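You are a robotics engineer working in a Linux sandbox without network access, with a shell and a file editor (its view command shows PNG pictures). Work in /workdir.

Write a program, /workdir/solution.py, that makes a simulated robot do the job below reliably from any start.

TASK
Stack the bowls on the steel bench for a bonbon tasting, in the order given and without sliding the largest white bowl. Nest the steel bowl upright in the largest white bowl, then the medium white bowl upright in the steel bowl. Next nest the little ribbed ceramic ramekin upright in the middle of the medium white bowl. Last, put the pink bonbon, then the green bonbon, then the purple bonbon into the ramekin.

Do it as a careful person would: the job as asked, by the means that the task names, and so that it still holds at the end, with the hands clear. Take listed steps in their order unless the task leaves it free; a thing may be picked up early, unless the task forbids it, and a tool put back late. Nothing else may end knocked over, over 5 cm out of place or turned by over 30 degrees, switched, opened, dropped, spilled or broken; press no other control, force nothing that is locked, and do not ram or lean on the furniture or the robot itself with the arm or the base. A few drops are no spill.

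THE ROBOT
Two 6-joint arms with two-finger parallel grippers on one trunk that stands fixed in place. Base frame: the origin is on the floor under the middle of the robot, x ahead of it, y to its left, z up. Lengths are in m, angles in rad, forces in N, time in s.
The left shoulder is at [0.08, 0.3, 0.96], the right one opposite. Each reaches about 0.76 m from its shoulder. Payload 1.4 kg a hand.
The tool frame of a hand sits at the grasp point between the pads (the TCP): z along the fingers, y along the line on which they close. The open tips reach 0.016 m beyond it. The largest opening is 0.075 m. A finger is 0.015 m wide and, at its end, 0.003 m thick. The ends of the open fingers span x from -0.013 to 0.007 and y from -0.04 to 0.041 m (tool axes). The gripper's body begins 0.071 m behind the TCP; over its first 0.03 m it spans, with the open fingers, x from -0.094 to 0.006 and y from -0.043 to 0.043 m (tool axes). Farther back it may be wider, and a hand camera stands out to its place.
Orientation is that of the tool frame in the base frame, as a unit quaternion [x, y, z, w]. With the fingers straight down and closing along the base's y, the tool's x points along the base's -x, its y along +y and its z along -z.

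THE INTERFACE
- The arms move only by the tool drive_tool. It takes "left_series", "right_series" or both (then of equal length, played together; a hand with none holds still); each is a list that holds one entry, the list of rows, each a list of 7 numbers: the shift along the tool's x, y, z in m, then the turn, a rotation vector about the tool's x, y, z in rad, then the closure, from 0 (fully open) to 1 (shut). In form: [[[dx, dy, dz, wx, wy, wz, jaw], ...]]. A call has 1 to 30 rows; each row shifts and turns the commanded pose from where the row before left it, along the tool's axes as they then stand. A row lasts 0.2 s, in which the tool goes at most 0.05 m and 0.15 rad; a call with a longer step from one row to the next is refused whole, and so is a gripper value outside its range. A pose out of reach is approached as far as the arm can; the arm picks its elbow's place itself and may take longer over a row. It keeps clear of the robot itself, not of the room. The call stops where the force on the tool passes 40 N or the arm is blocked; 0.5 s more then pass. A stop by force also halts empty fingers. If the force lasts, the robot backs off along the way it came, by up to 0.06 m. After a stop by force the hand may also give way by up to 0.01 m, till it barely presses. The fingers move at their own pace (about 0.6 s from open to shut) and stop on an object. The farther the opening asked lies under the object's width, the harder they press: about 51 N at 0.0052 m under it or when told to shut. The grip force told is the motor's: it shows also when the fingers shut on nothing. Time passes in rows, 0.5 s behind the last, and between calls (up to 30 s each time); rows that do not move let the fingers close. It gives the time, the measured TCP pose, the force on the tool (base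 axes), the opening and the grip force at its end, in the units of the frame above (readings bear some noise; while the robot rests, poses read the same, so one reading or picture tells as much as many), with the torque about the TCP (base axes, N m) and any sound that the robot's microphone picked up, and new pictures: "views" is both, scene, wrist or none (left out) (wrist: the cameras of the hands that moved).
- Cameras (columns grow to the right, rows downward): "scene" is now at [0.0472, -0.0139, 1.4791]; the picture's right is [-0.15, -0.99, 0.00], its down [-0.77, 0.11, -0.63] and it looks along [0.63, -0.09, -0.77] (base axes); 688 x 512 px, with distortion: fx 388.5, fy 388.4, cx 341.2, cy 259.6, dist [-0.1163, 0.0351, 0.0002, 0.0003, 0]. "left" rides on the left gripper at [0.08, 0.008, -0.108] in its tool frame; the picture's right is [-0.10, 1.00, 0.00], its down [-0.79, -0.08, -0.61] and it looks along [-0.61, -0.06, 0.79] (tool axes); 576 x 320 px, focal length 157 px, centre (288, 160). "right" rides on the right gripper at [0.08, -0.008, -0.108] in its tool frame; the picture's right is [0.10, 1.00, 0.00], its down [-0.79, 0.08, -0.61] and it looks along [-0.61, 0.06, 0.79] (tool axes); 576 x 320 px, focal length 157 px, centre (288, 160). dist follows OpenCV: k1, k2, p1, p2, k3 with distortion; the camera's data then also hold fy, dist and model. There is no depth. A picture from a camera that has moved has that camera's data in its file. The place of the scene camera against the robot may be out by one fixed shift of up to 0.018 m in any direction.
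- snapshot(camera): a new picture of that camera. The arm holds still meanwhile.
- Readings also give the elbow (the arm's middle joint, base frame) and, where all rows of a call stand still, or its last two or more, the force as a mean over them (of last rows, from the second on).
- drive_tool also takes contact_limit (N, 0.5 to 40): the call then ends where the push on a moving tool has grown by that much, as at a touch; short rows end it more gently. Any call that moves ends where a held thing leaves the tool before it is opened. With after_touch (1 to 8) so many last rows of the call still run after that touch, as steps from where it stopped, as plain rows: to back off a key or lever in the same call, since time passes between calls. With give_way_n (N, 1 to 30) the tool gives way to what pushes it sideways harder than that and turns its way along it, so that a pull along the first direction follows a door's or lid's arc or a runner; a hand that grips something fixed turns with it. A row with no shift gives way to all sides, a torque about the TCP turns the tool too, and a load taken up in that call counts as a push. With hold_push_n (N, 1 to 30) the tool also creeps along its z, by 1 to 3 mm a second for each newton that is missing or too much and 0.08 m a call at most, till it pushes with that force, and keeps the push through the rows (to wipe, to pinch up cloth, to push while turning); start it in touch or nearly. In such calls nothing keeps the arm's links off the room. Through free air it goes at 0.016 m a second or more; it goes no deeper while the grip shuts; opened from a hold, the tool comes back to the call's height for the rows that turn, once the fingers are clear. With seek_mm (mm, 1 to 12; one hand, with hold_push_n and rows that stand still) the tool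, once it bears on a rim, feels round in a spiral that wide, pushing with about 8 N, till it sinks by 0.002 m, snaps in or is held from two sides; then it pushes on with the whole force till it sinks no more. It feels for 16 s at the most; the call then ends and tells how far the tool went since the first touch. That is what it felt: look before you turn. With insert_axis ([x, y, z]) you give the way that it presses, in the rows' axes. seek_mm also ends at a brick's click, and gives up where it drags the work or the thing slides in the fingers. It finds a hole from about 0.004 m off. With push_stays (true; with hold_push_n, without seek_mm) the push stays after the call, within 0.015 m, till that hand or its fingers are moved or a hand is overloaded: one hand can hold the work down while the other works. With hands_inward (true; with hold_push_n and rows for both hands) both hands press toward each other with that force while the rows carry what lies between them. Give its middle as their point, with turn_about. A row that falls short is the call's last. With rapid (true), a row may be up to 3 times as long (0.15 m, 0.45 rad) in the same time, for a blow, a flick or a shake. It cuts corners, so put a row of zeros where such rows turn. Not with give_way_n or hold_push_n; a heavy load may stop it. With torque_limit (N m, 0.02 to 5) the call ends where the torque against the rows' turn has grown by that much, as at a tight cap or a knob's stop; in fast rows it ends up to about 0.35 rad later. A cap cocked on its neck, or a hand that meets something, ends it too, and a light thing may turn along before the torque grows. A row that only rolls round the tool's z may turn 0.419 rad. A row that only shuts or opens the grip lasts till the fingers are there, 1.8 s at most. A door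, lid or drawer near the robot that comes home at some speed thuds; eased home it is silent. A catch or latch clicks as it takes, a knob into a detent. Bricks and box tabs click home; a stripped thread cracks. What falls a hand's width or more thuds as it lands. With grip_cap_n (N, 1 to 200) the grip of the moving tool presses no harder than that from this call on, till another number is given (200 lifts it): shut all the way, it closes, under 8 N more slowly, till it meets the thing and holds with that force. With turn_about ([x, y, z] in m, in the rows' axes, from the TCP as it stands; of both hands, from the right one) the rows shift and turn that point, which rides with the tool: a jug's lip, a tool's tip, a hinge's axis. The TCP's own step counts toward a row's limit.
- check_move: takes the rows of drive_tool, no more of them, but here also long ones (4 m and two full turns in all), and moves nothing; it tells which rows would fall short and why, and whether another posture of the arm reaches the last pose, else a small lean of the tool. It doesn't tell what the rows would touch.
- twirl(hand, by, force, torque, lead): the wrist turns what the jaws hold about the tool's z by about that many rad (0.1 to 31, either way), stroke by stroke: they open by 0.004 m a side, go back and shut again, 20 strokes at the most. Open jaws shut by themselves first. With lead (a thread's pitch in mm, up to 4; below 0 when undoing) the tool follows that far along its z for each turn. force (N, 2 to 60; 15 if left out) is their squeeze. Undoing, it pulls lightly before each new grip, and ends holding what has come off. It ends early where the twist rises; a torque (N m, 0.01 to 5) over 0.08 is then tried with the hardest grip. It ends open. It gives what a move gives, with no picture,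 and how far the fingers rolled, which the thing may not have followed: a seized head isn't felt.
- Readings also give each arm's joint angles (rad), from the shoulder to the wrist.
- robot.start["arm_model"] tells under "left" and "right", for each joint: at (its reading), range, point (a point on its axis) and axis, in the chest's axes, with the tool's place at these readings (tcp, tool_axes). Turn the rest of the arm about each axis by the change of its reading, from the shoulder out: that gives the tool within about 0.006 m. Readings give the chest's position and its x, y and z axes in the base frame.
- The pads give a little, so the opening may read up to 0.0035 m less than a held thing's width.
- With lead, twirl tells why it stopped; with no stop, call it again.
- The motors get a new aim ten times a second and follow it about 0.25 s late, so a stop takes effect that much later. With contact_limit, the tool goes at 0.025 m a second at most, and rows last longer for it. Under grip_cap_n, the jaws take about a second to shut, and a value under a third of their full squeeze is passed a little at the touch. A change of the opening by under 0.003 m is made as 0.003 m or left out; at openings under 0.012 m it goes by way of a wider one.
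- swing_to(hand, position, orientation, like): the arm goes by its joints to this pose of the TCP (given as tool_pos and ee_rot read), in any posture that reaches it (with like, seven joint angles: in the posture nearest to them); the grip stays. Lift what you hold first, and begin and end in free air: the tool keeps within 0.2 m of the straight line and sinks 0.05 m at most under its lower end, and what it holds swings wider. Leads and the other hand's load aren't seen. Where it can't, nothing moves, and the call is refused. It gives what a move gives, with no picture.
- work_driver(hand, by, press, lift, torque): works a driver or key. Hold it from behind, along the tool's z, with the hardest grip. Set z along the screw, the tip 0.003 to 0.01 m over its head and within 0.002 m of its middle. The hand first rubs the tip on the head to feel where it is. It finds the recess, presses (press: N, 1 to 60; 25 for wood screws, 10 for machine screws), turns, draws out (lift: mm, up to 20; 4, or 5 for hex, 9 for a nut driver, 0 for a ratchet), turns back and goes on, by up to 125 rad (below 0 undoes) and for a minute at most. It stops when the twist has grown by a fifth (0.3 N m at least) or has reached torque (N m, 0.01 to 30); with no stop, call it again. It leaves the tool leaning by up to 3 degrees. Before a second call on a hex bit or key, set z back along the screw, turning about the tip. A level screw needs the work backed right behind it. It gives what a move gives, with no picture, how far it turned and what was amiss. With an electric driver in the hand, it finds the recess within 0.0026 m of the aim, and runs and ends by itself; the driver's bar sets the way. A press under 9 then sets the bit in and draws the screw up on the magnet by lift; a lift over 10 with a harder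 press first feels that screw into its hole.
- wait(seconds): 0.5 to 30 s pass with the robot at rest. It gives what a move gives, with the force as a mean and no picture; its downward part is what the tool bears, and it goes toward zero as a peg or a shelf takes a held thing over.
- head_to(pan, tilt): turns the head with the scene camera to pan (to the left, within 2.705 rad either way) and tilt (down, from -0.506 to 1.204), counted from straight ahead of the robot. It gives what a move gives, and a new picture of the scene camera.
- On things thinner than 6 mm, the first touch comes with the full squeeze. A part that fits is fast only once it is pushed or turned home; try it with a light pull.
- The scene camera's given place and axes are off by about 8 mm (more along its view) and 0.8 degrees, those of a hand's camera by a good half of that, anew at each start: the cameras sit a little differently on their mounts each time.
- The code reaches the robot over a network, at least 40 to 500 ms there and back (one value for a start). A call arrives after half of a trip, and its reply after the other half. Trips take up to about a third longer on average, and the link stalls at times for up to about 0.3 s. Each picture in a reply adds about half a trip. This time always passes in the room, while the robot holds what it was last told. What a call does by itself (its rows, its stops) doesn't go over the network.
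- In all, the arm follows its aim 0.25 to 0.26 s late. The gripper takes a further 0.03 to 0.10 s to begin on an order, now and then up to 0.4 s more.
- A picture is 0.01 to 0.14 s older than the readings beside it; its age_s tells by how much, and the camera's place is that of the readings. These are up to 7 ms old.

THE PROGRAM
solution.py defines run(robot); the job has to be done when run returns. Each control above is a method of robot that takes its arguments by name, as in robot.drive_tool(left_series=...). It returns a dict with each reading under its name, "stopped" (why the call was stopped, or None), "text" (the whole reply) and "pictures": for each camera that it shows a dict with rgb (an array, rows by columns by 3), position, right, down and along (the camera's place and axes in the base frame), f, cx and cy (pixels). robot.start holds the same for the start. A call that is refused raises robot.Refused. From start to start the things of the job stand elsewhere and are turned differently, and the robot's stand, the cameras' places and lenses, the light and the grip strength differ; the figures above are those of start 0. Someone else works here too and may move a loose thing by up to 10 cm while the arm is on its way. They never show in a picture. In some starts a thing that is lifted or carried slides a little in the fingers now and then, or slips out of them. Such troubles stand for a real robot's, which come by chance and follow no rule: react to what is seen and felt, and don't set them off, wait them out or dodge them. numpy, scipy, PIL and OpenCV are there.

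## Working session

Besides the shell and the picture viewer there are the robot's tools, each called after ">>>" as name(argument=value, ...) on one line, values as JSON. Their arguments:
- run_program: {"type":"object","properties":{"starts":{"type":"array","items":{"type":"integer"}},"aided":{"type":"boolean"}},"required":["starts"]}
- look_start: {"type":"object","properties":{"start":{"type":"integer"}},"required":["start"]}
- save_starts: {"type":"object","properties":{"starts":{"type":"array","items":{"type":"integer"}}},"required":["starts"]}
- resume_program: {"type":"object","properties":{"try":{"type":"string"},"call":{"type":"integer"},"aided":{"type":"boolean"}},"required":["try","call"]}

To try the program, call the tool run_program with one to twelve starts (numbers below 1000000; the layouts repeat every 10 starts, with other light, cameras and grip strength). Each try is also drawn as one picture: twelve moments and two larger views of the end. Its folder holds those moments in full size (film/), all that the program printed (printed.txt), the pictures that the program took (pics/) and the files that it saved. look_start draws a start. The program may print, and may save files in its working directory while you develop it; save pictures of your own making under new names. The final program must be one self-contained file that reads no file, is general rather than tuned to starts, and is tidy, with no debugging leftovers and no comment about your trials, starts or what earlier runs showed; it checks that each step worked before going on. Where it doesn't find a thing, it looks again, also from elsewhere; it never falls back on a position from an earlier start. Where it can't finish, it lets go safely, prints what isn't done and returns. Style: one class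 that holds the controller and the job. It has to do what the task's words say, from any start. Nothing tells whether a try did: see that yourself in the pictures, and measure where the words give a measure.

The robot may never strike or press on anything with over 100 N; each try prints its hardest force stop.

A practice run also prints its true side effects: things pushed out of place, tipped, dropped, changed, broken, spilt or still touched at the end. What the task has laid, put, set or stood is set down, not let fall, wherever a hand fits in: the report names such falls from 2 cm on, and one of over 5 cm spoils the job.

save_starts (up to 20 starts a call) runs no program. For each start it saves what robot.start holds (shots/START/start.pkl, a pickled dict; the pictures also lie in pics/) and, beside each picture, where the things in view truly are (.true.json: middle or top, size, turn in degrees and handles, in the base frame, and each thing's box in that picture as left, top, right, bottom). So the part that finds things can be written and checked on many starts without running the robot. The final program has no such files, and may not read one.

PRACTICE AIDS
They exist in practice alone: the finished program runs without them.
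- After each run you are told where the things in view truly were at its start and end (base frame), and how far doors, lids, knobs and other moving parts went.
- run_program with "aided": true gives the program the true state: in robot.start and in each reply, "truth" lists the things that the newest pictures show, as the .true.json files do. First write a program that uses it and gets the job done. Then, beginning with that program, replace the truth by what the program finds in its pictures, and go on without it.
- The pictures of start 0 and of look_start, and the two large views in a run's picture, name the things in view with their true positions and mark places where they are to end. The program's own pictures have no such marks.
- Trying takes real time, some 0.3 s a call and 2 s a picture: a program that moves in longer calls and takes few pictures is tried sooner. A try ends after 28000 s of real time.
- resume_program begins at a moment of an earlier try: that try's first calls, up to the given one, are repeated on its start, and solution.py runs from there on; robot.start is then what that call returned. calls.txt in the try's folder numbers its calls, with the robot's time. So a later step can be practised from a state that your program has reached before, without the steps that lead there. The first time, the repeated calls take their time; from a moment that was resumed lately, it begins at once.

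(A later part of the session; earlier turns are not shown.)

```bash
cd /workdir/dev; cat src/c_act.py
```

```text
    def snapshot(self, camera):
        picture = self.robot.snapshot(camera=camera)['pictures'][camera]
        if camera in SIDE:
            return make_view(camera + ' camera', picture)
        self.frames[camera].before = camera_pose(picture)
        return make_view(camera, picture)

    def turn_head(self, pan):
        """Turns the head; most of the scene camera's error goes along with it."""
        if pan != self.head:
            self.head = pan
            self.robot.head_to(pan=pan, tilt=0.75)
            self.read(self.robot.wait(seconds=0.5))
            self.doubt('scene', 0.002, 0.002)

    def survey(self):
        """Looks for all that is not known: straight ahead, then with the head turned, then with the hands' cameras.
        A bonbon that was let go in the ramekin and shows nowhere lies hidden behind its near wall."""
        for pan in 0, 0.4, -0.4:
            if pan == 0 or self.missing():
                self.turn_head(pan)
                self.find_missing([self.snapshot('scene')])
        self.turn_head(0)
        for hand, side in SIDE.items():
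            if self.missing() and not any(map(self.held, SIDE)):
                self.travel(hand, pointing([0.52, 0.3 * side, 1.1], -0.5 * side, 0.7))
                self.find_missing([self.snapshot('scene'), self.snapshot(hand)])
                self.park(hand)
        for name in self.missing(self.laid) if RAMEKIN in self.frames else ():
            print(f'The {name} was let go in the {RAMEKIN} and shows nowhere else.')
            self.nest(name, RAMEKIN, -0.022 * X, 0.004)

    def look(self, hand, needed=None):
        """Updates all from the scene camera and this hand's camera, and checks that nothing has left its place."""
        before = self.known()
        verdicts = self.update([self.snapshot('scene'), self.snapshot(hand)], [hand] * (not self.arms[hand].calibrated))
        if needed in self.frames and not verdicts[needed].cameras and not self.carried(needed):
            self.forget(needed)
        if self.missing(before):
            raise RuntimeError(f"Not seen where expected: {', '.join(self.missing(before))}.")
        return verdicts

    # Moving.

    def joints_for(self, hand, poses):
        """The joint readings at which the hand truly has these poses."""
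        error = self.state[self.slot[hand]]
        return arm_joints(hand, poses @ inverse(rigid(error[:3], error[3:]))) - self.state[self.slot[hand + ' joints']]

    def slack(self, hand, poses):
        """How far the joints stay from the ends of their ranges."""
        q = self.joints_for(hand, poses)
        return np.minimum(q - LIMITS[:, 0], LIMITS[:, 1] - q).min(-1)

    def in_hand(self, hand):
        """The pose of what a hand holds, in the hand's axes."""
        return inverse(self.pose(hand)) @ self.pose(self.held(hand))

    def leaned(self, hand, pose):
        """The pose, with the hand leaned out no more than it takes to reach it; what it holds keeps its place."""
        held = self.held(hand)
        pivot = pose @ self.in_hand(hand) @ rigid(shift=SHAPES[held].height / 2 * Z) if held else pose
        turns = along(np.cross(outward(hand, pose[:3, 3]), Z), np.radians(np.arange(0, 45, 0.5)))
        options = turned(pose, turns, pivot[:3, 3])
        return options[np.argmax(np.minimum(self.slack(hand, options), 0))]

    def swing(self, hand, q):
        """Sends the arm to these joint angles outright, after which its commanded pose is known."""
        pose = self.arms[hand].command = arm_frames(hand, q)[-1]
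        self.read(self.robot.swing_to(hand=hand, position=pose[:3, 3].tolist(), like=np.insert(q, 2, 0).tolist(),
                                      orientation=Rotation.from_matrix(pose[:3, :3]).as_quat().tolist()))

    def send(self, hand, poses, **options):
        """Leads the commanded pose through these poses, one row each."""
        arm, rows = self.arms[hand], []
        for pose in poses:
            for part in between(arm.command, pose, 0.045):
                turn, shift = difference(arm.command, part)
                rows.append([*shift.tolist(), *turn.tolist(), arm.closure])
                arm.command = part
        for first in range(0, len(rows), 30):
            reply = self.robot.drive_tool(views='none', **{hand + '_series': [rows[first:first + 30]]}, **options)
            self.read(reply)
            trouble = reply['stopped'] or next((key for key in reply if 'out of reach' in key), None)
            if trouble:
                self.swing(hand, np.clip(arm.q + arm.bias, *LIMITS.T))
                raise RuntimeError(f'The {hand} arm stopped: {trouble}')

    def drive(self, hand, goals, pace):
        """Moves through these joint readings. The command leads each moving joint by its dead band, and every joint
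        by its bias, which is learnt from where the joints come to rest."""
        arm = self.arms[hand]
        start, sense, commands = arm.q, np.zeros(6), []
        for goal in goals:
            turn, shift = difference(arm_frames(hand, start)[-1], arm_frames(hand, goal)[-1])
            length = max(np.linalg.norm(shift), np.linalg.norm(turn) / 4, np.abs(goal - start).max() / 6)
            sense = np.where(np.abs(goal - start) > 0.0015, np.sign(goal - start), sense)
            commands += list(np.linspace(start, goal, int(length / pace) + 2)[1:] + arm.bias + DEAD_BAND * sense)
            start = goal
        arm.parked = False
        self.send(hand, arm_frames(hand, np.array(commands + commands[-1:]))[-1])
        arm.bias = arm.bias + 0.5 * (goals[-1] - arm.q)

    def follow(self, hand, poses, pace, corrections):
        """Takes the hand through these true poses, then corrects what is left of the error. The shoulder has the
        widest dead band, so the elbow and the wrist make up for its small errors."""
        arm = self.arms[hand]
        goals = [np.clip(self.joints_for(hand, self.leaned(hand, pose)), *LIMITS.T) for pose in poses]
        self.drive(hand, goals, pace)
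        for _ in range(corrections):
            turn, shift = difference(*arm_frames(hand, np.array([arm.q, goals[-1]]))[-1])
            if np.linalg.norm(shift) < 0.0015 and np.linalg.norm(turn) < 0.018:
                break
            self.drive(hand, [goals[-1] + np.clip((arm.q - goals[-1])[1], -0.005, 0.005) * STRETCH], pace)

    def move(self, hand, pose, corrections, pace=0.01):
        self.follow(hand, between(self.pose(hand), pose), pace, corrections)

    def travel(self, hand, goal, come_down=True):
        """Goes up, across and down to the goal, just high enough to clear all that is or may be on the bench."""
        start, body = self.pose(hand), hand_points(hand, self.arms[hand].opening)
        relief = np.maximum(self.relief(0.012), BENCH + max([0] + [SHAPES[name].height for name in self.missing()]))
        if self.held(hand):
            body = np.vstack([body, apply(self.in_hand(hand), skin(SHAPES[self.held(hand)]))])
        lowest = max(start[2, 3], goal[2, 3])
        for height in lowest + np.arange(0, 0.25, 0.008):
            first, last = (raised(pose, height - pose[2, 3]) for pose in (start, goal))
            across = np.array([self.leaned(hand, pose) for pose in between(first, last)])
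            if clearing_rise(across, body, relief).max() < -0.012:
                break
        down = between(last, goal) if come_down else []
        self.follow(hand, [*between(start, first), *across, *down], 0.025, 0)

    def set_jaws(self, hand, opening, force=200):
        arm = self.arms[hand]
        arm.closure = float(np.clip(1 - opening / WIDEST, 0, 1))
        self.send(hand, [arm.command], grip_cap_n=force)

    def let_go(self, hand, opening):
        """Lets the arm go slack, so that a load settles on what is under it and the hand does not spring up, and
        opens the fingers."""
        arm = self.arms[hand]
        arm.bias = np.zeros(6)
        self.send(hand, [arm_frames(hand, arm.q)[-1]] * 2)
        self.set_jaws(hand, opening)

    def park(self, hand):
        if not self.arms[hand].parked:
            self.travel(hand, parking_pose(hand))
            self.arms[hand].parked = True

    def clear_view(self):
        """Brings both hands from in front of the bench to the sides."""
        up = [[0, 0, -0.04, 0, 0, 0, 0]] * 2
        self.read(self.robot.drive_tool(left_series=[up], right_series=[up], views='none'))
        for hand, arm in self.arms.items():
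            self.swing(hand, arm_joints(hand, parking_pose(hand)))
            arm.parked = True

    def calibrate(self, hand):
        """Finds where a hand and its camera truly are by a look at the bowls and at its own fingers."""
        self.park(OTHER[hand])
        self.set_jaws(hand, WIDEST)
        for distance, height in (0.2, 0.18), (0.26, 0.16), (0.15, 0.21):
            away = outward(hand, self.place_of(LARGE))
            position = self.place_of(LARGE) - distance * away + height * Z
            self.travel(hand, pointing(position, np.arctan2(away[1], away[0]), 0.6))
            if hand + ' camera' in self.look(hand)[LARGE].cameras:
                self.arms[hand].calibrated = True
                return
        raise RuntimeError(f"The {hand} hand's camera does not find the {LARGE}.")

    # Planning.

    def relief(self, margin):
        """A height map of the bench in cells of a mm, with all things that are in no hand widened by the margin."""
        heights = np.zeros(MAP_SIZE, np.float32)
        things = [(SHAPES[name], self.pose(name)) for name in self.known() if not self.carried(name)]
        for thing, pose in things + [(SHAPES[PINK], rigid(shift=place)) for place in self.strays]:
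            top = top_heights(thing, margin)
            dx, dy = np.mgrid[-len(top):len(top) + 1, -len(top):len(top) + 1]
            own = top[np.minimum(np.rint(np.hypot(dx, dy)).astype(int), len(top) - 1)]
            own += pose[2, 3] - BENCH + (pose[2, 0] * dx + pose[2, 1] * dy) * MM
            row, column = cell(apply(pose, Z[None] * thing.height)[0])
            cells = np.clip(row + dx, 0, MAP_SIZE[0] - 1), np.clip(column + dy, 0, MAP_SIZE[1] - 1)
            heights[cells] = np.maximum(heights[cells], own)
        return heights + BENCH

    def strain(self, hand, poses):
        """A cost for poses near the arm's limits or with the wrist in the scene camera's way."""
        slack = self.slack(hand, poses)
        eye, tips, wrist = self.place_of('scene'), poses[..., :3, 3], apply(poses, -TCP[None])[..., 0, :]
        aside = np.linalg.norm(np.cross(wrist - eye, unit(tips - eye)), axis=-1)
        return np.where(slack > 0, 0.15 / (np.abs(slack) + 0.1), np.inf) + np.maximum(1 - aside / 0.12, 0)

    def rate_takes(self, hand, name, pose, grips):
        """For each grip its best heading on the thing at this pose: the costs and the grips so turned."""
        options = rigid(along(Z, circle(72))) @ grips[:, None]
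        poses = pose @ options
        cost = self.strain(hand, poses)
        able, body = np.isfinite(cost), hand_points(hand, SHAPES[name].gape)
        tight, loose = (np.maximum(clearing_rise(poses[able], body, self.relief(margin)), 0) for margin in MARGINS)
        cost[able] += np.where(tight > 0.004, np.inf, tight / MM) + np.minimum(loose / 0.01, 3)
        best = np.arange(len(grips)), cost.argmin(1)
        return cost[best], options[best]

    def slots(self, name, target):
        """Offsets from the seat at which a thing may be set down, with their costs. A bowl may go a little aside to
        leave the outer finger more room. The bonbons lie side by side, the first two at the ramekin's far side."""
        if not isinstance(target, str):
            return ZERO[None], np.zeros(1)
        if name in BOWLS:
            return np.vstack([ZERO, ring(SHAPES[name].play, 0, circle(8))]), np.r_[0, [0.5] * 8]
        seat, offsets = self.seat(target), np.mgrid[-7:8, -7:8, :1].reshape(3, -1).T * 0.003
        offsets = offsets[np.linalg.norm(offsets, axis=1) < 0.023]
        cost = np.zeros(len(offsets))
        for other in set(self.contents(target)) - {name}:
            cost += np.maximum(0.034 - np.linalg.norm((seat + offsets - self.place_of(other))[:, :2], axis=1), 0) / 0.0015
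        if name != BONBONS[-1]:
            away = outward(min(SIDE, key=lambda hand: span(hand, seat)), seat)
            cost += np.hypot(offsets @ away - 0.015, np.abs(offsets @ np.cross(Z, away)) - 0.017) / 0.002
        best = np.argsort(cost)[:40]
        return offsets[best], cost[best] - cost.min()

    def rate_lays(self, hand, name, target, grips):
        """For each grip the best way to set the thing down: the costs and its poses at release, seen from the seat."""
        thing, seat = SHAPES[name], self.seat(target)
        offsets, offset_cost = self.slots(name, target)
        tilts = np.radians([-16, -8, 0, 3, 6, 10, 16, 24] if name in BOWLS else [-14, -7, 0, 7, 14])
        drop = thing.foot * np.abs(np.sin(tilts))
        releases = rigid(along(np.cross(outward(hand, seat), Z), tilts), offsets[:, None] + along(Z, drop))
        releases = releases[:, :, None] @ rigid(along(Z, circle(60)))
        base_cost = offset_cost[:, None, None] + np.abs(tilts[:, None]) * (12 if name in BOWLS else 4)
        base_cost, drop = (np.broadcast_to(part, releases.shape[:3]).ravel() for part in (base_cost, drop[:, None]))
        releases = releases.reshape(-1, 4, 4)
        tight, loose = (self.relief(margin) for margin in MARGINS)
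        costs, best = np.full(len(grips), np.inf), np.zeros_like(grips)
        for i, grip in enumerate(grips):
            body = hand_points(hand, thing.pinch + RELEASE)
            if name in BONBONS:
                body = np.vstack([body, apply(inverse(grip), skin(thing) * [0.8, 0.8, 1])])
            poses = rigid(shift=seat) @ releases @ grip
            able = np.flatnonzero(self.slack(hand, poses) > 0)
            if len(able):
                rise = np.maximum(clearing_rise(poses[able], body, tight), 0)
                poses = raised(poses[able], rise)
                cost = base_cost[able] + ((rise + drop[able]) / 0.007) ** 2 + self.strain(hand, poses)
                cost += np.clip(clearing_rise(poses, body, loose) / 0.008, 0, 2)
                cost[rise + drop[able] > (0.02 if name in BOWLS and isinstance(target, str) else 0.04)] = np.inf
                choice = cost.argmin()
                costs[i], best[i] = cost[choice], raised(releases[able[choice]], rise[choice])
        return costs, best

    def free_spot(self, name, hands):
        """A free place on the bench, among the places where things have stood, that these hands reach best."""
        grid = np.stack(np.meshgrid(np.arange(0.4, 0.8, 0.01), np.arange(-0.6, 0.6, 0.01), [BENCH]), -1).reshape(-1, 3)
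        bench = cv2.convexHull(np.array(self.footprints, np.float32)[:, :2].copy())
        room = np.array([cv2.pointPolygonTest(bench, tuple(point[:2]), True) for point in grid]) - SHAPES[name].foot
        gap = self.gap_around(grid, name)
        for place in self.strays:
            gap = np.minimum(gap, np.linalg.norm(grid - place, axis=1) - SHAPES[name].radius - 0.015)
        cost = np.maximum(np.max([span(hand, grid) for hand in hands], axis=0), 0.56)
        cost += 2 * np.maximum(0.045 - gap, 0) + np.maximum(0.03 - room, 0) / 2
        cost += 100 * (np.maximum(0.012 - gap, 0) + np.maximum(0.005 - room, 0))
        return grid[cost.argmin()]

    def plan(self, name):
        """The hand, the grip and the goal for the next move of a thing. Where the hand that can take it reaches the
        target badly, the goal is a spot on the bench from which the other hand takes it on."""
        grips, target, spot = grips_on(SHAPES[name]), STEPS[name], self.free_spot(name, SIDE)
        takes = {hand: self.rate_takes(hand, name, self.pose(name), grips) for hand in SIDE}
        lays = {hand: self.rate_lays(hand, name, target, grips)[0] for hand in SIDE}
        ways = [(takes[hand][0] + lays[hand], hand, target) for hand in SIDE]
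        for hand in SIDE if name not in self.passed_on and self.gap_around(spot, name) > 0.01 else ():
            onward = (self.rate_takes(OTHER[hand], name, rigid(shift=spot), grips)[0] + lays[OTHER[hand]]).min()
            ways.append((takes[hand][0] + self.rate_lays(hand, name, spot, grips)[0] + onward + 3, hand, spot))
        cost, hand, goal = min(ways, key=lambda way: way[0].min())
        if not np.isfinite(cost.min()):
            self.forget(name)
            raise RuntimeError(f'No grip reaches the {name}.')
        return hand, takes[hand][1][cost.argmin()], goal

    # The job.

    def grips(self, hand, name):
        """Whether the shut fingers stand apart by about this thing's width."""
        pinch = SHAPES[name].pinch
        return (0.0011 if name in BOWLS else pinch / 2) < self.arms[hand].opening < pinch + 0.008

    def check_grip(self, hand, name):
        if not self.grips(hand, name):
            raise RuntimeError(f'The {hand} hand does not hold the {name}.')

    def sag(self, hand):
        """How much the joints give under the weight of the thing in the hand."""
        middle = self.in_hand(hand)[None, :3, 3]
        slope = derivative(lambda q: apply(arm_frames(hand, q)[-1], middle)[..., 0, 2], self.arms[hand].q)[1]
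        return SOFTNESS * slope * SHAPES[self.held(hand)].weight

    def take(self, hand, name, grip):
        """Picks a thing up, and checks that it has come along."""
        arm = self.arms[hand]
        self.set_jaws(hand, SHAPES[name].gape)
        self.travel(hand, backed_off(self.pose(name) @ grip, 0.07))
        self.look(hand, name)
        self.move(hand, backed_off(self.pose(name) @ grip, 0.03), 1, 0.015)
        self.look(hand, name)
        for _ in range(3):
            self.move(hand, self.pose(name) @ grip, 3)
            self.look(hand, name)
            miss = difference(self.pose(name) @ grip, self.pose(hand))[1]
            if np.linalg.norm(miss * [1, 0.5, 1]) < 0.0025:
                break
        if np.linalg.norm(miss) > 0.008:
            raise RuntimeError(f'The {hand} hand does not get down to the {name}.')
        self.handled.add(name)
        self.laid.discard(name)
        self.set_jaws(hand, 0, 200 if name in BOWLS else 4)
        self.check_grip(hand, name)
        self.attach(name, hand, np.eye(4), rigid(shift=miss[1] * Y) @ inverse(self.pose(hand)) @ self.pose(name))
        self.doubt(name, 0.05 * (name in BOWLS), 0.003)
        arm.bias = arm.bias + self.sag(hand)
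        self.move(hand, raised(self.pose(hand), 0.035), 1)
        self.check_grip(hand, name)
        self.look(hand)

    def release_pose(self, hand, target):
        """The pose, seen from the seat, at which to let go of the thing as it is held; None if there is none."""
        cost, releases = self.rate_lays(hand, self.held(hand), target, inverse(self.in_hand(hand))[None])
        return releases[0] if np.isfinite(cost[0]) else None

    def lay(self, hand, target):
        """Sets the thing in the hand down in a bowl or on the bench, draws back, and checks that it is there."""
        arm, name = self.arms[hand], self.held(hand)

        def goal(height):
            self.check_grip(hand, name)
            if release is None:
                raise RuntimeError(f'The {name} cannot be set down there as it is held.')
            return raised(rigid(shift=self.seat(target)) @ release @ inverse(self.in_hand(hand)), height)

        release = self.release_pose(hand, target)
        self.travel(hand, goal(0), come_down=False)
        for most in 1, 0.04, 0.014:
            height = min(most, self.pose(hand)[2, 3] - goal(0)[2, 3])
            if most < 1:
                self.move(hand, goal(height), 2)
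            self.look(hand)
            if most > 0.02:
                release = self.release_pose(hand, target)
                self.move(hand, goal(height), 1)
        self.move(hand, goal(0.0015), 2, 0.005)
        self.check_grip(hand, name)
        self.let_go(hand, max(SHAPES[name].pinch, arm.opening) + RELEASE)
        if isinstance(target, str):
            self.nest(name, target, self.place_of(name) - self.place_of(target), 0.004)
            self.laid |= {name} & set(BONBONS)
        else:
            self.stand(name, self.place_of(name), 0.005)
        self.move(hand, backed_off(self.pose(hand), 0.06 if name in BOWLS else 0.09), 0)
        self.look(hand, name)

    def is_done(self, name):
        """Whether a thing is in its bowl and, if it is a bowl that is still empty, upright and in the middle."""
        if name not in self.contents(STEPS[name]):
            return False
        offset = np.linalg.norm((self.place_of(name) - self.place_of(STEPS[name]))[:2])
        return name in BONBONS or bool(self.contents(name)) or offset < 0.013 and self.pose(name)[2, 2] > np.cos(0.16)

    def steps_left(self):
        return [name for name in STEPS if not self.is_done(name)]

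    def put_down(self, hand):
        self.lay(hand, self.free_spot(self.held(hand), [hand]))

    def advance(self, name):
        """Moves a thing once: into its bowl, or to where the other hand can go on with it. A thing that is still in
        a hand goes on to its bowl if it can, and else back on the bench."""
        target = STEPS[name]
        for hand in filter(self.held, SIDE):
            direct = self.held(hand) == name and target in self.frames and self.release_pose(hand, target) is not None
            return self.lay(hand, target) if direct else self.put_down(hand)
        if self.missing([name, target]):
            raise RuntimeError(f"Not found: {', '.join(self.missing([name, target]))}.")
        hand, grip, goal = self.plan(name)
        while not self.arms[hand].calibrated:
            self.calibrate(hand)
            hand, grip, goal = self.plan(name)
        self.park(OTHER[hand])
        self.take(hand, name, grip)
        self.lay(hand, goal)
        if goal is not target:
            self.passed_on.add(name)

    def withdraw(self):
        """Draws back and parks each hand that does not hold a thing; what a hand has lost is forgotten."""
        for hand, arm in self.arms.items():
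            if self.held(hand) and not self.grips(hand, self.held(hand)):
                self.forget(self.held(hand))
            if not arm.parked and not self.held(hand):
                if arm.closure == 1:
                    self.let_go(hand, arm.opening + 2 * RELEASE)
                self.move(hand, backed_off(self.pose(hand), 0.04), 0)
                self.park(hand)

    def attempt(self, action):
        """Runs an action and tells whether it went through."""
        try:
            action()
        except (RuntimeError, self.robot.Refused) as setback:
            print(setback)
            return False
        return True

    def go_on(self):
        """Looks the bench over with the hands clear, then works through the steps that are left."""
        self.withdraw()
        self.survey()
        self.checked = not self.steps_left()
        while self.steps_left() and self.tries[self.steps_left()[0]] < TRIES:
            name = self.steps_left()[0]
            self.tries[name] += 3 if self.missing([name, STEPS[name]]) else 1
            self.advance(name)

    def let_all_go(self):
        self.withdraw()
        for hand in filter(self.held, SIDE):
            self.put_down(hand)
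        self.withdraw()

    def work(self):
        self.attempt(self.clear_view)
        for _ in range(30):
            if self.attempt(self.go_on) and (self.checked or self.steps_left()):
                break
        for _ in range(4):
            if self.attempt(self.let_all_go):
                break
        for name in self.steps_left():
            print(f'Not done: the {name} is not in the {STEPS[name]}.')


def run(robot):
    BowlStacker(robot).work()
```

```bash
cd /workdir/dev; cat src/d_dev.py src/x_exp.py lib.py held.py crop3.py t_plan.py; ls ../runs | tail -30
```

```text
# ---- development logging ----
import pickle, time, traceback
np.set_printoptions(precision=1, suppress=True, linewidth=220, floatmode='fixed')
_make_view = make_view
_print = print
def note(*a):
    with open('dev.txt', 'a') as f: _print(*a, file=f)
print = note
def make_view(camera, picture):
    v = _make_view(camera, picture); v.picture = picture; return v
def tname(o):
    n = o['name']
    if n == 'mixing bowl': return LARGE if max(o['size']) > .19 else STEEL
    if o['centre'][0] > .78 and 'bonbon' in n: return None
    return {'weighing bowl': MEDIUM, 'ramekin': RAMEKIN, 'heart bonbon': PINK, 'pointed bonbon': GREEN, 'domed bonbon': PURPLE}.get(n)
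class Proxy:
    def __init__(s, robot):
        s.r = robot; s.start = robot.start; s.Refused = robot.Refused; s.log = []; s.truth = {}; s.last = robot.start
    def __getattr__(s, name):
        def call(**kw):
            r = getattr(s.r, name)(**kw)
            s.log.append((name, kw, {k: v for k, v in r.items() if k != 'pictures'}))
            if 'time' in r and 'left_tool_pos' in r: s.last = r
            if r.get('truth'): s.truth.update({tname(o): o for o in r['truth']})
            if r.get('stopped') or any('sound' in k or 'heard' in k for k in r): print('   !!', len(s.log), name, r.get('stopped'), {k: v for k, v in r.items() if 'sound' in k or 'heard' in k})
            return r
        return call
class Dev(BowlStacker):
    nfit = 0; tag = ''
    def say(s, *a): note(f'[{len(s.robot.log):3d} {s.robot.last["time"]:5.0f}s]', *a)
    def marks(s, pairs, state):
        r = super().marks(pairs, state); s.sups = getattr(s, 'sups', []) + [{(m.name, m.view.camera): m.support for m in r}]; return r
    def go_on(s):
        s.say('GO ON'); return super().go_on()
    def update(s, views, hands=()):
        d = {k: v for k, v in s.__dict__.items() if k != 'robot'}; names = s.known() + list(hands)
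        pickle.dump((d, [(v.camera, v.picture) for v in views], names, s.robot.truth, s.tag), open(f'fit{s.nfit:03d}.pkl', 'wb'))
        s.sups = []; r = super().update(views, hands)
        out = ''
        for n in names:
            a = [next((f'{u[n, v.camera] * 100:.0f}' + ('' if u is s.sups[-1] else 'x') for u in s.sups[::-1] if (n, v.camera) in u), '-') for v in views]
            if set(a) != {'-'}: out += f' {n[:3]} ' + '/'.join(a) + (' GONE' if n in r and r[n].gone else '')
        T = s.robot.truth
        if LARGE in T and LARGE in s.frames:
            mid = lambda n: apply(s.pose(n), Z[None] * SHAPES[n].height / 2)[0]
            off = mid(LARGE) - T[LARGE]['centre']
            if s.tag in T and s.tag in s.frames:
                out += f' | {s.tag[:3]} err {(mid(s.tag) - T[s.tag]["centre"] - off) * 1e3} tilt {np.degrees(np.arccos(min(s.pose(s.tag)[2, 2], 1))):.0f}/{T[s.tag].get("tilt")} rel {(np.array(T[s.tag]["centre"]) - T[LARGE]["centre"]) * 1e3} lar {np.array(T[LARGE]["centre"][:2]) * 1e3}'
        s.say(f'  fit{s.nfit}' + out); s.nfit += 1
        return r
    def follow(s, hand, poses, pace, corrections):
        n = len(s.robot.log); super().follow(hand, poses, pace, corrections)
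        want = s.leaned(hand, poses[-1]); got = s.pose(hand)
        s.say(f'    move {hand[0]} to {want[:3, 3] * 1e3} miss {(got[:3, 3] - want[:3, 3]) * 1e3} {np.degrees(np.linalg.norm(difference(want, got)[0])):.1f}deg lean {np.degrees(np.linalg.norm(difference(want, poses[-1])[0])):.0f} calls {len(s.robot.log) - n} bias {(s.arms[hand].bias * 1e3).round().astype(int)}')
    def set_jaws(s, hand, opening, force=200):
        p = s.place_of(hand); super().set_jaws(hand, opening, force); s.say(f'    jaws {hand[0]} {opening * 1e3:.1f} -> {s.arms[hand].opening * 1e3:.1f} F {s.robot.last[hand + "_gripper_force"]} moved {(s.place_of(hand) - p) * 1e3}')
    def let_go(s, hand, opening):
        p = s.place_of(hand); super().let_go(hand, opening); s.say(f'    let go, moved {(s.place_of(hand) - p) * 1e3}')
    def take(s, hand, name, grip):
        s.tag = name; s.say('TAKE', hand, name, 'pitch %.0f' % np.degrees(np.arccos(-grip[2, 2]))); return super().take(hand, name, grip)
    def lay(s, hand, target):
        s.tag = s.held(hand); s.say('LAY', hand, s.tag, target if isinstance(target, str) else target * 1e3); return super().lay(hand, target)
    def rate_lays(s, hand, name, target, grips):
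        r = super().rate_lays(hand, name, target, grips)
        if len(grips) == 1: s.say(f'  release cost {r[0][0]:.1f} at {r[1][0][:3, 3] * 1e3} tilt {np.degrees(np.arccos(min(r[1][0][2, 2], 1))):.0f}')
        return r
def run(robot):
    p = Proxy(robot); b = Dev(p); t0 = time.time()
    try: b.work()
    except Exception: print(traceback.format_exc()); _print(traceback.format_exc()[-400:])
    print('real', round(time.time() - t0), 'cpu', round(time.process_time()), 'robot', round(p.last['time']))
    pickle.dump(p.log, open('log.pkl', 'wb'))

class Exp(Dev):
    def grip_at(s, hand, name, pitch):
        for p in np.radians(np.arange(pitch, 66, 3)):
            cos, sin = np.cos(p), np.sin(p)
            x, z = -sin * Z - cos * Y, -cos * Z + sin * Y
            g = from_axes(x, np.cross(z, x), z, 3 * MM * Z) @ rigid(shift=-CORNER)
            c, g = s.rate_takes(hand, name, s.pose(name), g[None])
            if c[0] < 1.6 or np.isfinite(c[0]) and p > 0.9: return raised(g[0], -3 * MM), np.degrees(p)
        raise RuntimeError('no grip')
    def trial(s, hand, name, pitch, e, h0, cap, to):
        arm = s.arms[hand]; s.tag = name
        g0, pitch = s.grip_at(hand, name, pitch)
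        ahead = unit(g0[:3, 2] * [1, 1, 0]); g = rigid(shift=e * MM * ahead + h0 * MM * Z) @ g0
        s.set_jaws(hand, 0.046)
        s.travel(hand, backed_off(s.pose(name) @ g, 0.07)); s.look(hand, name)
        s.move(hand, backed_off(s.pose(name) @ g, 0.03), 1, 0.015); s.look(hand, name)
        s.move(hand, raised(s.pose(name) @ g, (8 - h0) * MM), 2); s.look(hand, name)
        b = arm.bias.copy(); s.move(hand, s.pose(name) @ g, 0); arm.bias = b
        s.look(hand, name); f = s.nfit - 1
        def rel():
            c = apply(s.pose(hand), CORNER[None])[0] - s.place_of(name)
            return np.array([c @ ahead, c @ np.cross(Z, ahead), c[2]]) * 1e3
        r0 = rel(); t0 = s.robot.truth[name]
        s.set_jaws(hand, to * MM, cap); r1 = rel(); o1, F1 = arm.opening * 1e3, s.robot.last[hand + '_gripper_force']
        s.send(hand, [arm.command] * 5); o2, F2 = arm.opening * 1e3, s.robot.last[hand + '_gripper_force']
        here = s.pose(hand); lost = False
        try: s.move(hand, raised(here, 0.015), 0)
        except RuntimeError: lost = True
        s.snapshot(hand); t1 = s.robot.truth[name]
        o3, F3 = arm.opening * 1e3, s.robot.last[hand + '_gripper_force']
        note(f'TRIAL {name[:3]} {hand[0]} f{f} pitch {pitch:.0f} e {e} h0 {h0} cap {cap} rel {r0[0]:.1f} {r0[1]:.1f} {r0[2]:.1f} d {r1[0]-r0[0]:.1f} {r1[2]-r0[2]:.1f} o {o1:.1f} {o2:.1f} {o3:.1f} F {F1} {F2} {F3} up {(t1["centre"][2]-t0["centre"][2])*1e3:.0f} mv {(np.array(t1["centre"])-t0["centre"])@ahead*1e3:.0f} yaw {(t0["yaw"]-np.degrees(np.arctan2(ahead[1],ahead[0])))%360:.0f} tilt {t0["tilt"]} {t1["tilt"]} lost {int(lost)}')
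        b = arm.bias.copy(); s.move(hand, here, 0); arm.bias = b
        s.set_jaws(hand, 0.046)
        s.move(hand, backed_off(s.pose(hand), 0.05), 0, 0.02)
        s.doubt(name, 0, np.array([0.006, 0.006, 0]))
    def work(s):
        s.clear_view(); s.survey()
        T = s.robot.truth; k = [(.594,-.348),(.711,-.399),(.687,-.357),(.675,-.392),(.625,-.5),(.582,-.401),(.677,-.273),(.707,-.208),(.722,-.327),(.648,-.429)]
        k = int(np.argmin(np.linalg.norm(np.array(k) - T[STEEL]['centre'][:2], axis=1))); rnd = np.random.default_rng(k)
        s.calibrate('left')
        for i in range(13):
            name = PURPLE if i < 10 else GREEN
            try:
                if name not in s.frames: s.withdraw(); s.survey()
                if name not in s.frames or s.place_of(name)[0] < 0.505: continue
                s.trial('left', name, [16, 48, 32][(i + k) % 3], [-8, -4, 0, 4][rnd.integers(4)], [-4, 2][rnd.integers(2)], [5, 9][rnd.integers(2)], 19)
            except (RuntimeError, s.robot.Refused) as e:
                note('ERR', e); s.attempt(lambda: s.move('left', backed_off(s.pose('left'), 0.05), 0))
        s.calibrate('right')
        s.trial('right', PINK, 32, 0, 2, [10, 13, 16, 19, 22, 26, 30, 36, 44, 200][k], 0)
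        s.withdraw()
Dev = Exp
import os;os.environ['OMP_NUM_THREADS']='1';os.environ['OPENBLAS_NUM_THREADS']='1'
import pickle,json,glob,time,sys
exec(open('/workdir/dev/src/a_head.py').read()+open('/workdir/dev/src/b_see.py').read()+open('/workdir/dev/src/c_act.py').read())
np.set_printoptions(precision=2,suppress=True,linewidth=200)
def rundir(r): return glob.glob(f'/workdir/runs/{int(r):03d}_*')[0]
def load(r,i):
    d,pics,names,truth,tag=pickle.load(open(f'{rundir(r)}/fit{int(i):03d}.pkl','rb'))
    b=BowlStacker.__new__(BowlStacker);b.__dict__.update(d);views=[]
    for c,p in pics:
        v=make_view(c,p);v.picture=p;views.append(v)
    return b,views,names,truth,tag
def draw(b,v,names,k=2,balls=False,state=None):
    state=b.state if state is None else state
    im=cv2.resize(v.picture['rgb'][...,::-1].copy(),None,fx=k,fy=k,interpolation=cv2.INTER_CUBIC)
    P=lambda p:tuple(np.rint(np.clip((p+.5)*k-.5,-1e4,1e4)).astype(int).tolist())
    if balls:
        B=b.robot_balls(state);L=apply(inverse(b.pose(v.camera,state)),B[:,:3])
        for l,r in zip(L,B[:,3]):
            if l[2]>.05 and r>.012: cv2.circle(im,P(to_pixels(v,l)),int(r/l[2]*v.focal[0]*k),(255,200,0),1)
    for c in b.contours([(v,n) for n in names],state):
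        for p,h in zip(c.pixels,edge_distance(v,c.pixels,c.normals)<1.2): cv2.circle(im,P(p),1,(0,255,0) if h else (0,0,255),-1)
    for n in set(names)&set(BONBONS):
        if apply(inverse(b.pose(v.camera,state))@b.pose(n,state),ZERO[None])[0,2]>.03:
            H=cv2.convexHull(b.project(v,n,skin(SHAPES[n]),state).astype(np.float32))[:,0];cv2.polylines(im,[np.array([P(p) for p in H])],True,(0,255,255),1)
    return im
def pair(b,views,names,balls=False,state=None):
    ims=[draw(b,v,names,2,balls and v.camera=='scene',state) for v in views]
    c=to_pixels(views[0],apply(inverse(b.pose('scene')),np.array([[.62,0,.93]])))[0]*2
    y=int(np.clip(c[1]-320,0,ims[0].shape[0]-640));x=int(np.clip(c[0]-450,0,ims[0].shape[1]-900))
    out=[ims[0][y:y+640,x:x+900]]+[i[::-1,::-1][:,126:1026] for i in ims[1:]]
    return np.hstack(out+[out[0]*0]*(2-len(out)))
from t_survey import *
# held.py RUNPREFIX starts: pose of the held thing in the read tool frame over each carry
for s in sys.argv[2:]:
    L=pickle.load(open(f'/workdir/runs/{sys.argv[1]}_start{s}/log.pkl','rb'));last=None;cur=None;out=''
    for i,(n,kw,r) in enumerate(L):
        if 'left_tool_pos' in r: last=r
        if r.get('stopped') and cur: out+=f" STOP@{i+1} z{last[cur[0]+'_tool_pos'][2]:.3f} o{last[cur[0]+'_opening']*1e3:.1f} F{last[cur[0]+'_gripper_force']} t{last['time']-t0:.0f}"
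        if n=='drive_tool' and 'grip_cap_n' in kw:
            h='left' if 'left_series' in kw else 'right'
            if cur: print(s,out);cur=None
            if kw[h+'_series'][0][0][6]>.6 and last[h+'_gripper_force']>1.5: cur=[h,None];t0=last['time'];out=f"{h[0]} o{last[h+'_opening']*1e3:.1f}"
        if n=='snapshot' and cur and kw['camera']!='scene':
            h=cur[0];T=rigid(Rotation.from_quat(last[h+'_ee_rot']).as_rotvec(),last[h+'_tool_pos'])
            c=[(np.linalg.norm(np.array(o['centre'])-T[:3,3]),o) for o in r.get('truth',[]) if tname(o) and (tname(o)==cur[1] or cur[1] is None)]
            if not c: continue
            o=min(c,key=lambda x:x[0])[1]
            if cur[1] is None: cur[1]=tname(o);out=cur[1][:3]+' '+out
            out+=f" | {(apply(inverse(T),np.array([o['centre']]))[0]*1e3).round().astype(int)} {o['tilt']}° o{last[h+'_opening']*1e3:.1f}".replace('[ ','[').replace('  ',' ')
from crop import *
# crop3.py RUN:FIT... hand view round the fingertips after the fit; FITs ending in p: without fit
rows=[]
for a in sys.argv[1:]:
    d,i=a.split(':');d=glob.glob(f'/workdir/runs/*{d}')[0]
    b,views,names,truth,tag=load2(d,i.rstrip('pn'));v=views[-1];h=v.camera.split()[0]
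    if 'p' not in i: b.update(views)
    k=4
    im=draw(b,v,[] if 'n' in i else [n for n in names if n in b.frames and n==tag]+[h],k)
    c=b.project(v,h,np.array([[0,0,0.0]]),b.state)[0]*k
    if 'n' not in i:
      for s in (1,-1):
        p=b.project(v,h,(CORNER+s*Y*b.arms[h].opening/2)[None],b.state)[0];cv2.circle(im,tuple(np.rint((p+.5)*k-.5).astype(int).tolist()),3,(255,0,0),1)
    im=cv2.copyMakeBorder(im,400,400,400,400,0);x,y=(np.clip(c,0,v.size*k)+400).astype(int)
    im=im[y-130:y+130,x-200:x+200]
    im=(255*(im/255)**.6).astype(np.uint8)[::-1,::-1].copy();cv2.putText(im,a,(3,14),0,.5,(255,255,255),1)
    rows.append(im)
rows+=[rows[0]*0]*(-len(rows)%4)
cv2.imwrite('/tmp/a.png',np.vstack([np.hstack(rows[i:i+4]) for i in range(0,len(rows),4)]))
from t_survey import *
def layout(i):
    T={}
    for j in range(i%10,40,10):
        for f in glob.glob(f'../shots/{j}/pics/*.true.json'):
            for o in json.load(open(f))['things']:
                if tname(o): T.setdefault(tname(o),o['centre'])
    return T
if __name__=='__main__':
  for i in map(int,sys.argv[1:]):
    s=pickle.load(open(f'../shots/{i}/start.pkl','rb'));T=layout(i)
    b=BowlStacker(SimpleNamespace(start=s));print('LAYOUT',i,{k[:3]:tuple(v[:2]) for k,v in T.items()})
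    for n in T: b.stand(n,np.array(T[n]));b.footprints+=list(b.place_of(n)+ring(SHAPES[n].foot,0,circle(12)))
    for n,tg in STEPS.items():
        if n not in T: b.nest(n,tg,ZERO,0.001);continue
        while b.frames[n].parent!=tg:
            t=time.time()
            try: h,g,goal=b.plan(n)
            except RuntimeError as e: print(e);b.nest(n,tg,ZERO,0.001);break
            t=time.time()-t
            P=b.pose(n)@g;ct=b.rate_takes(h,n,b.pose(n),g[None])[0][0];b.attach(n,h,np.eye(4));c,r=b.rate_lays(h,n,goal,g[None]);r=r[0];Q=rigid(shift=b.seat(goal))@r@g
            pit=lambda P:np.degrees(np.arccos(-P[2,2]))
            print(f' {n[:6]:6} {h:5} {goal if not isinstance(goal,str) else ""} take c{ct:.1f} pitch {pit(P):.0f} q{b.joints_for(h,P)[[2,4,5]].round(2)} | lay c{c[0]:.1f} pitch {pit(Q):.0f} tilt {np.degrees(np.arccos(min(r[2,2],1))):.0f} off {(r[:3,3]*1e3).round(0)} q{b.joints_for(h,Q)[[2,4,5]].round(2)} {t:.1f}s')
            if isinstance(goal,str): b.nest(n,tg,r[:3,3]*(n in BONBONS),0.001)
            else: b.stand(n,goal);b.passed_on.add(n)
002_start0
003_start3
004_start3
006_start3
007_start0
007_start3
008_start3
009_start3
010_start0
010_start1
010_start2
010_start3
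010_start4
010_start5
010_start6
010_start7
010_start8
010_start9
011_start10
011_start11
011_start12
011_start13
011_start14
011_start15
011_start16
011_start17
011_start18
011_start19
```

```bash
cd /workdir/runs; for s in 10 11 12 13 14 15 16 17 18 19; do grep "TRIAL gre\|TRIAL pin" 011_start$s/dev.txt | sed "s/^TRIAL/$s/"; done | cut -c1-190
```

```text
10 gre l f40 pitch 48 e -8 h0 2 cap 9 rel -8.1 -1.1 2.0 d 1.5 1.3 o 18.4 18.4 18.1 F 1.9 2.0 0.1 up 0 mv 11 yaw 264 tilt 0 0 lost 0
10 gre l f44 pitch 32 e 4 h0 -4 cap 5 rel 4.2 1.0 3.7 d 2.1 -0.4 o 18.1 18.1 17.8 F 0.4 0.3 0.1 up 0 mv -6 yaw 279 tilt 0 0 lost 0
10 gre l f48 pitch 16 e 4 h0 -4 cap 9 rel 5.9 0.2 3.7 d -0.4 -0.3 o 18.1 18.1 18.1 F 0.1 0.0 0.1 up 0 mv -4 yaw 239 tilt 0 0 lost 0
10 pin r f53 pitch 32 e 0 h0 2 cap 10 rel 1.0 -0.0 3.7 d -0.1 -1.6 o 24.8 24.6 24.6 F 7.4 9.8 10.0 up 15 mv -1 yaw 135 tilt 0 0 lost 0
11 gre l f53 pitch 48 e 4 h0 -4 cap 9 rel 4.6 1.6 1.9 d 0.5 0.1 o 21.0 20.9 20.9 F 7.3 7.1 7.2 up 11 mv -3 yaw 15 tilt 0 1 lost 0
11 pin r f58 pitch 32 e 0 h0 2 cap 13 rel 3.5 -1.9 4.1 d -1.7 1.3 o 25.8 25.7 25.7 F 10.4 10.3 9.8 up 11 mv -0 yaw 325 tilt 0 1 lost 0
12 gre l f45 pitch 16 e -8 h0 2 cap 9 rel -8.9 0.9 1.3 d 0.1 -0.0 o 25.9 25.9 25.9 F 6.5 7.0 7.3 up 13 mv -0 yaw 199 tilt 0 0 lost 0
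12 gre l f49 pitch 48 e 4 h0 2 cap 9 rel 3.6 0.3 1.7 d 0.9 -1.0 o 24.5 24.5 24.5 F 8.2 8.7 7.9 up 10 mv -1 yaw 234 tilt 0 1 lost 0
12 gre l f53 pitch 32 e -4 h0 -4 cap 5 rel -4.0 0.3 1.5 d 0.2 -0.3 o 32.9 32.9 19.3 F 4.4 4.6 8.0 up 2 mv 1 yaw 249 tilt 0 0 lost 0
12 pin r f58 pitch 32 e 0 h0 2 cap 16 rel 1.2 -0.5 3.6 d -0.3 -0.4 o 26.5 25.7 25.7 F 12.1 12.7 13.3 up 13 mv 0 yaw 212 tilt 0 0 lost 0
13 gre l f45 pitch 48 e 4 h0 2 cap 9 rel 4.6 -0.2 3.0 d 0.1 -0.9 o 22.2 22.2 22.2 F 7.8 7.3 7.3 up 8 mv -4 yaw 35 tilt 0 0 lost 0
13 gre l f49 pitch 32 e -4 h0 -4 cap 9 rel -2.9 0.9 2.8 d 1.8 -0.0 o 26.2 26.2 26.2 F 5.4 5.7 5.7 up 8 mv -2 yaw 45 tilt 0 0 lost 0
13 gre l f53 pitch 28 e 0 h0 2 cap 9 rel 0.8 -0.5 3.9 d 0.7 -0.8 o 18.2 18.2 18.2 F 0.0 0.0 0.2 up 0 mv -8 yaw 26 tilt 0 0 lost 0
13 pin r f58 pitch 32 e 0 h0 2 cap 19 rel -0.1 0.4 2.6 d 0.3 1.1 o 26.0 23.2 22.5 F 13.3 16.1 16.0 up 18 mv -1 yaw 123 tilt 0 0 lost 0
14 gre l f46 pitch 32 e 4 h0 -4 cap 9 rel 4.6 1.4 5.1 d 0.1 0.1 o 18.6 18.6 18.6 F 0.1 0.2 0.0 up 0 mv -8 yaw 191 tilt 0 0 lost 0
14 gre l f50 pitch 22 e 4 h0 2 cap 9 rel 4.4 -0.6 5.9 d 0.1 -0.2 o 20.7 20.7 20.7 F 0.5 0.1 0.1 up 0 mv -2 yaw 166 tilt 0 0 lost 0
14 gre l f54 pitch 48 e 0 h0 -4 cap 5 rel 1.5 0.3 3.6 d 2.0 0.5 o 25.8 25.8 25.8 F 4.0 4.7 4.6 up 8 mv -1 yaw 210 tilt 0 1 lost 0
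14 pin r f59 pitch 32 e 0 h0 2 cap 22 rel 1.6 -1.0 4.0 d 0.3 0.2 o 26.5 24.6 23.9 F 16.4 16.8 17.2 up 16 mv 0 yaw 345 tilt 0 0 lost 0
15 gre l f45 pitch 16 e 4 h0 2 cap 5 rel 5.7 0.6 5.4 d -0.4 -0.5 o 18.0 18.0 18.0 F 0.1 0.1 0.0 up 0 mv -4 yaw 15 tilt 0 0 lost 0
15 gre l f49 pitch 48 e -4 h0 2 cap 5 rel -3.4 -0.4 4.2 d 0.7 -1.4 o 27.5 27.5 27.5 F 4.2 4.7 4.4 up 10 mv 0 yaw 54 tilt 0 0 lost 0
15 gre l f53 pitch 32 e 0 h0 2 cap 9 rel 0.2 1.3 4.0 d -0.2 0.3 o 26.2 26.2 26.2 F 6.5 6.6 6.9 up 13 mv 1 yaw 62 tilt 0 0 lost 0
15 pin r f58 pitch 32 e 0 h0 2 cap 26 rel 1.1 0.8 4.3 d 0.6 -0.1 o 22.8 19.0 18.7 F 19.9 21.8 22.2 up 10 mv 0 yaw 140 tilt 0 1 lost 0
17 gre l f50 pitch 31 e 4 h0 2 cap 9 rel 3.5 1.4 3.5 d 0.0 -0.1 o 21.5 21.5 21.4 F 11.8 11.0 11.0 up 8 mv -4 yaw 36 tilt 0 1 lost 0
17 gre l f54 pitch 48 e 0 h0 2 cap 5 rel -0.1 0.7 3.8 d 0.3 -2.0 o 28.0 28.0 28.0 F 3.3 3.5 3.5 up 11 mv 0 yaw 84 tilt 0 1 lost 0
17 pin r f59 pitch 32 e 0 h0 2 cap 36 rel 4.5 -0.4 8.8 d -0.7 -0.5 o 20.9 16.2 15.6 F 21.3 29.5 29.9 up 19 mv 2 yaw 45 tilt 0 1 lost 0
18 gre l f45 pitch 16 e 4 h0 -4 cap 5 rel 6.5 0.9 4.3 d 0.5 0.1 o 19.2 19.2 19.2 F 0.1 0.0 0.0 up 0 mv -1 yaw 341 tilt 0 0 lost 0
18 gre l f49 pitch 48 e -4 h0 -4 cap 9 rel -3.0 1.4 1.5 d 0.9 -0.0 o 26.7 26.7 26.7 F 6.0 5.7 5.1 up 10 mv -1 yaw 30 tilt 0 1 lost 0
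18 gre l f53 pitch 32 e -4 h0 2 cap 5 rel -3.5 -0.2 2.4 d 0.1 -0.1 o 26.7 26.7 26.7 F 8.1 7.4 7.9 up 16 mv 1 yaw 34 tilt 0 0 lost 0
18 pin r f58 pitch 32 e 0 h0 2 cap 44 rel 2.9 1.6 1.8 d -0.0 0.5 o 21.3 14.1 13.5 F 23.3 35.1 30.9 up 13 mv 0 yaw 212 tilt 0 1 lost 0
19 pin r f16 pitch 32 e 0 h0 2 cap 200 rel 1.6 1.3 4.8 d 1.7 -0.4 o 14.8 13.3 13.0 F 36.7 38.9 38.8 up 16 mv 1 yaw 117 tilt 0 1 lost 0
```

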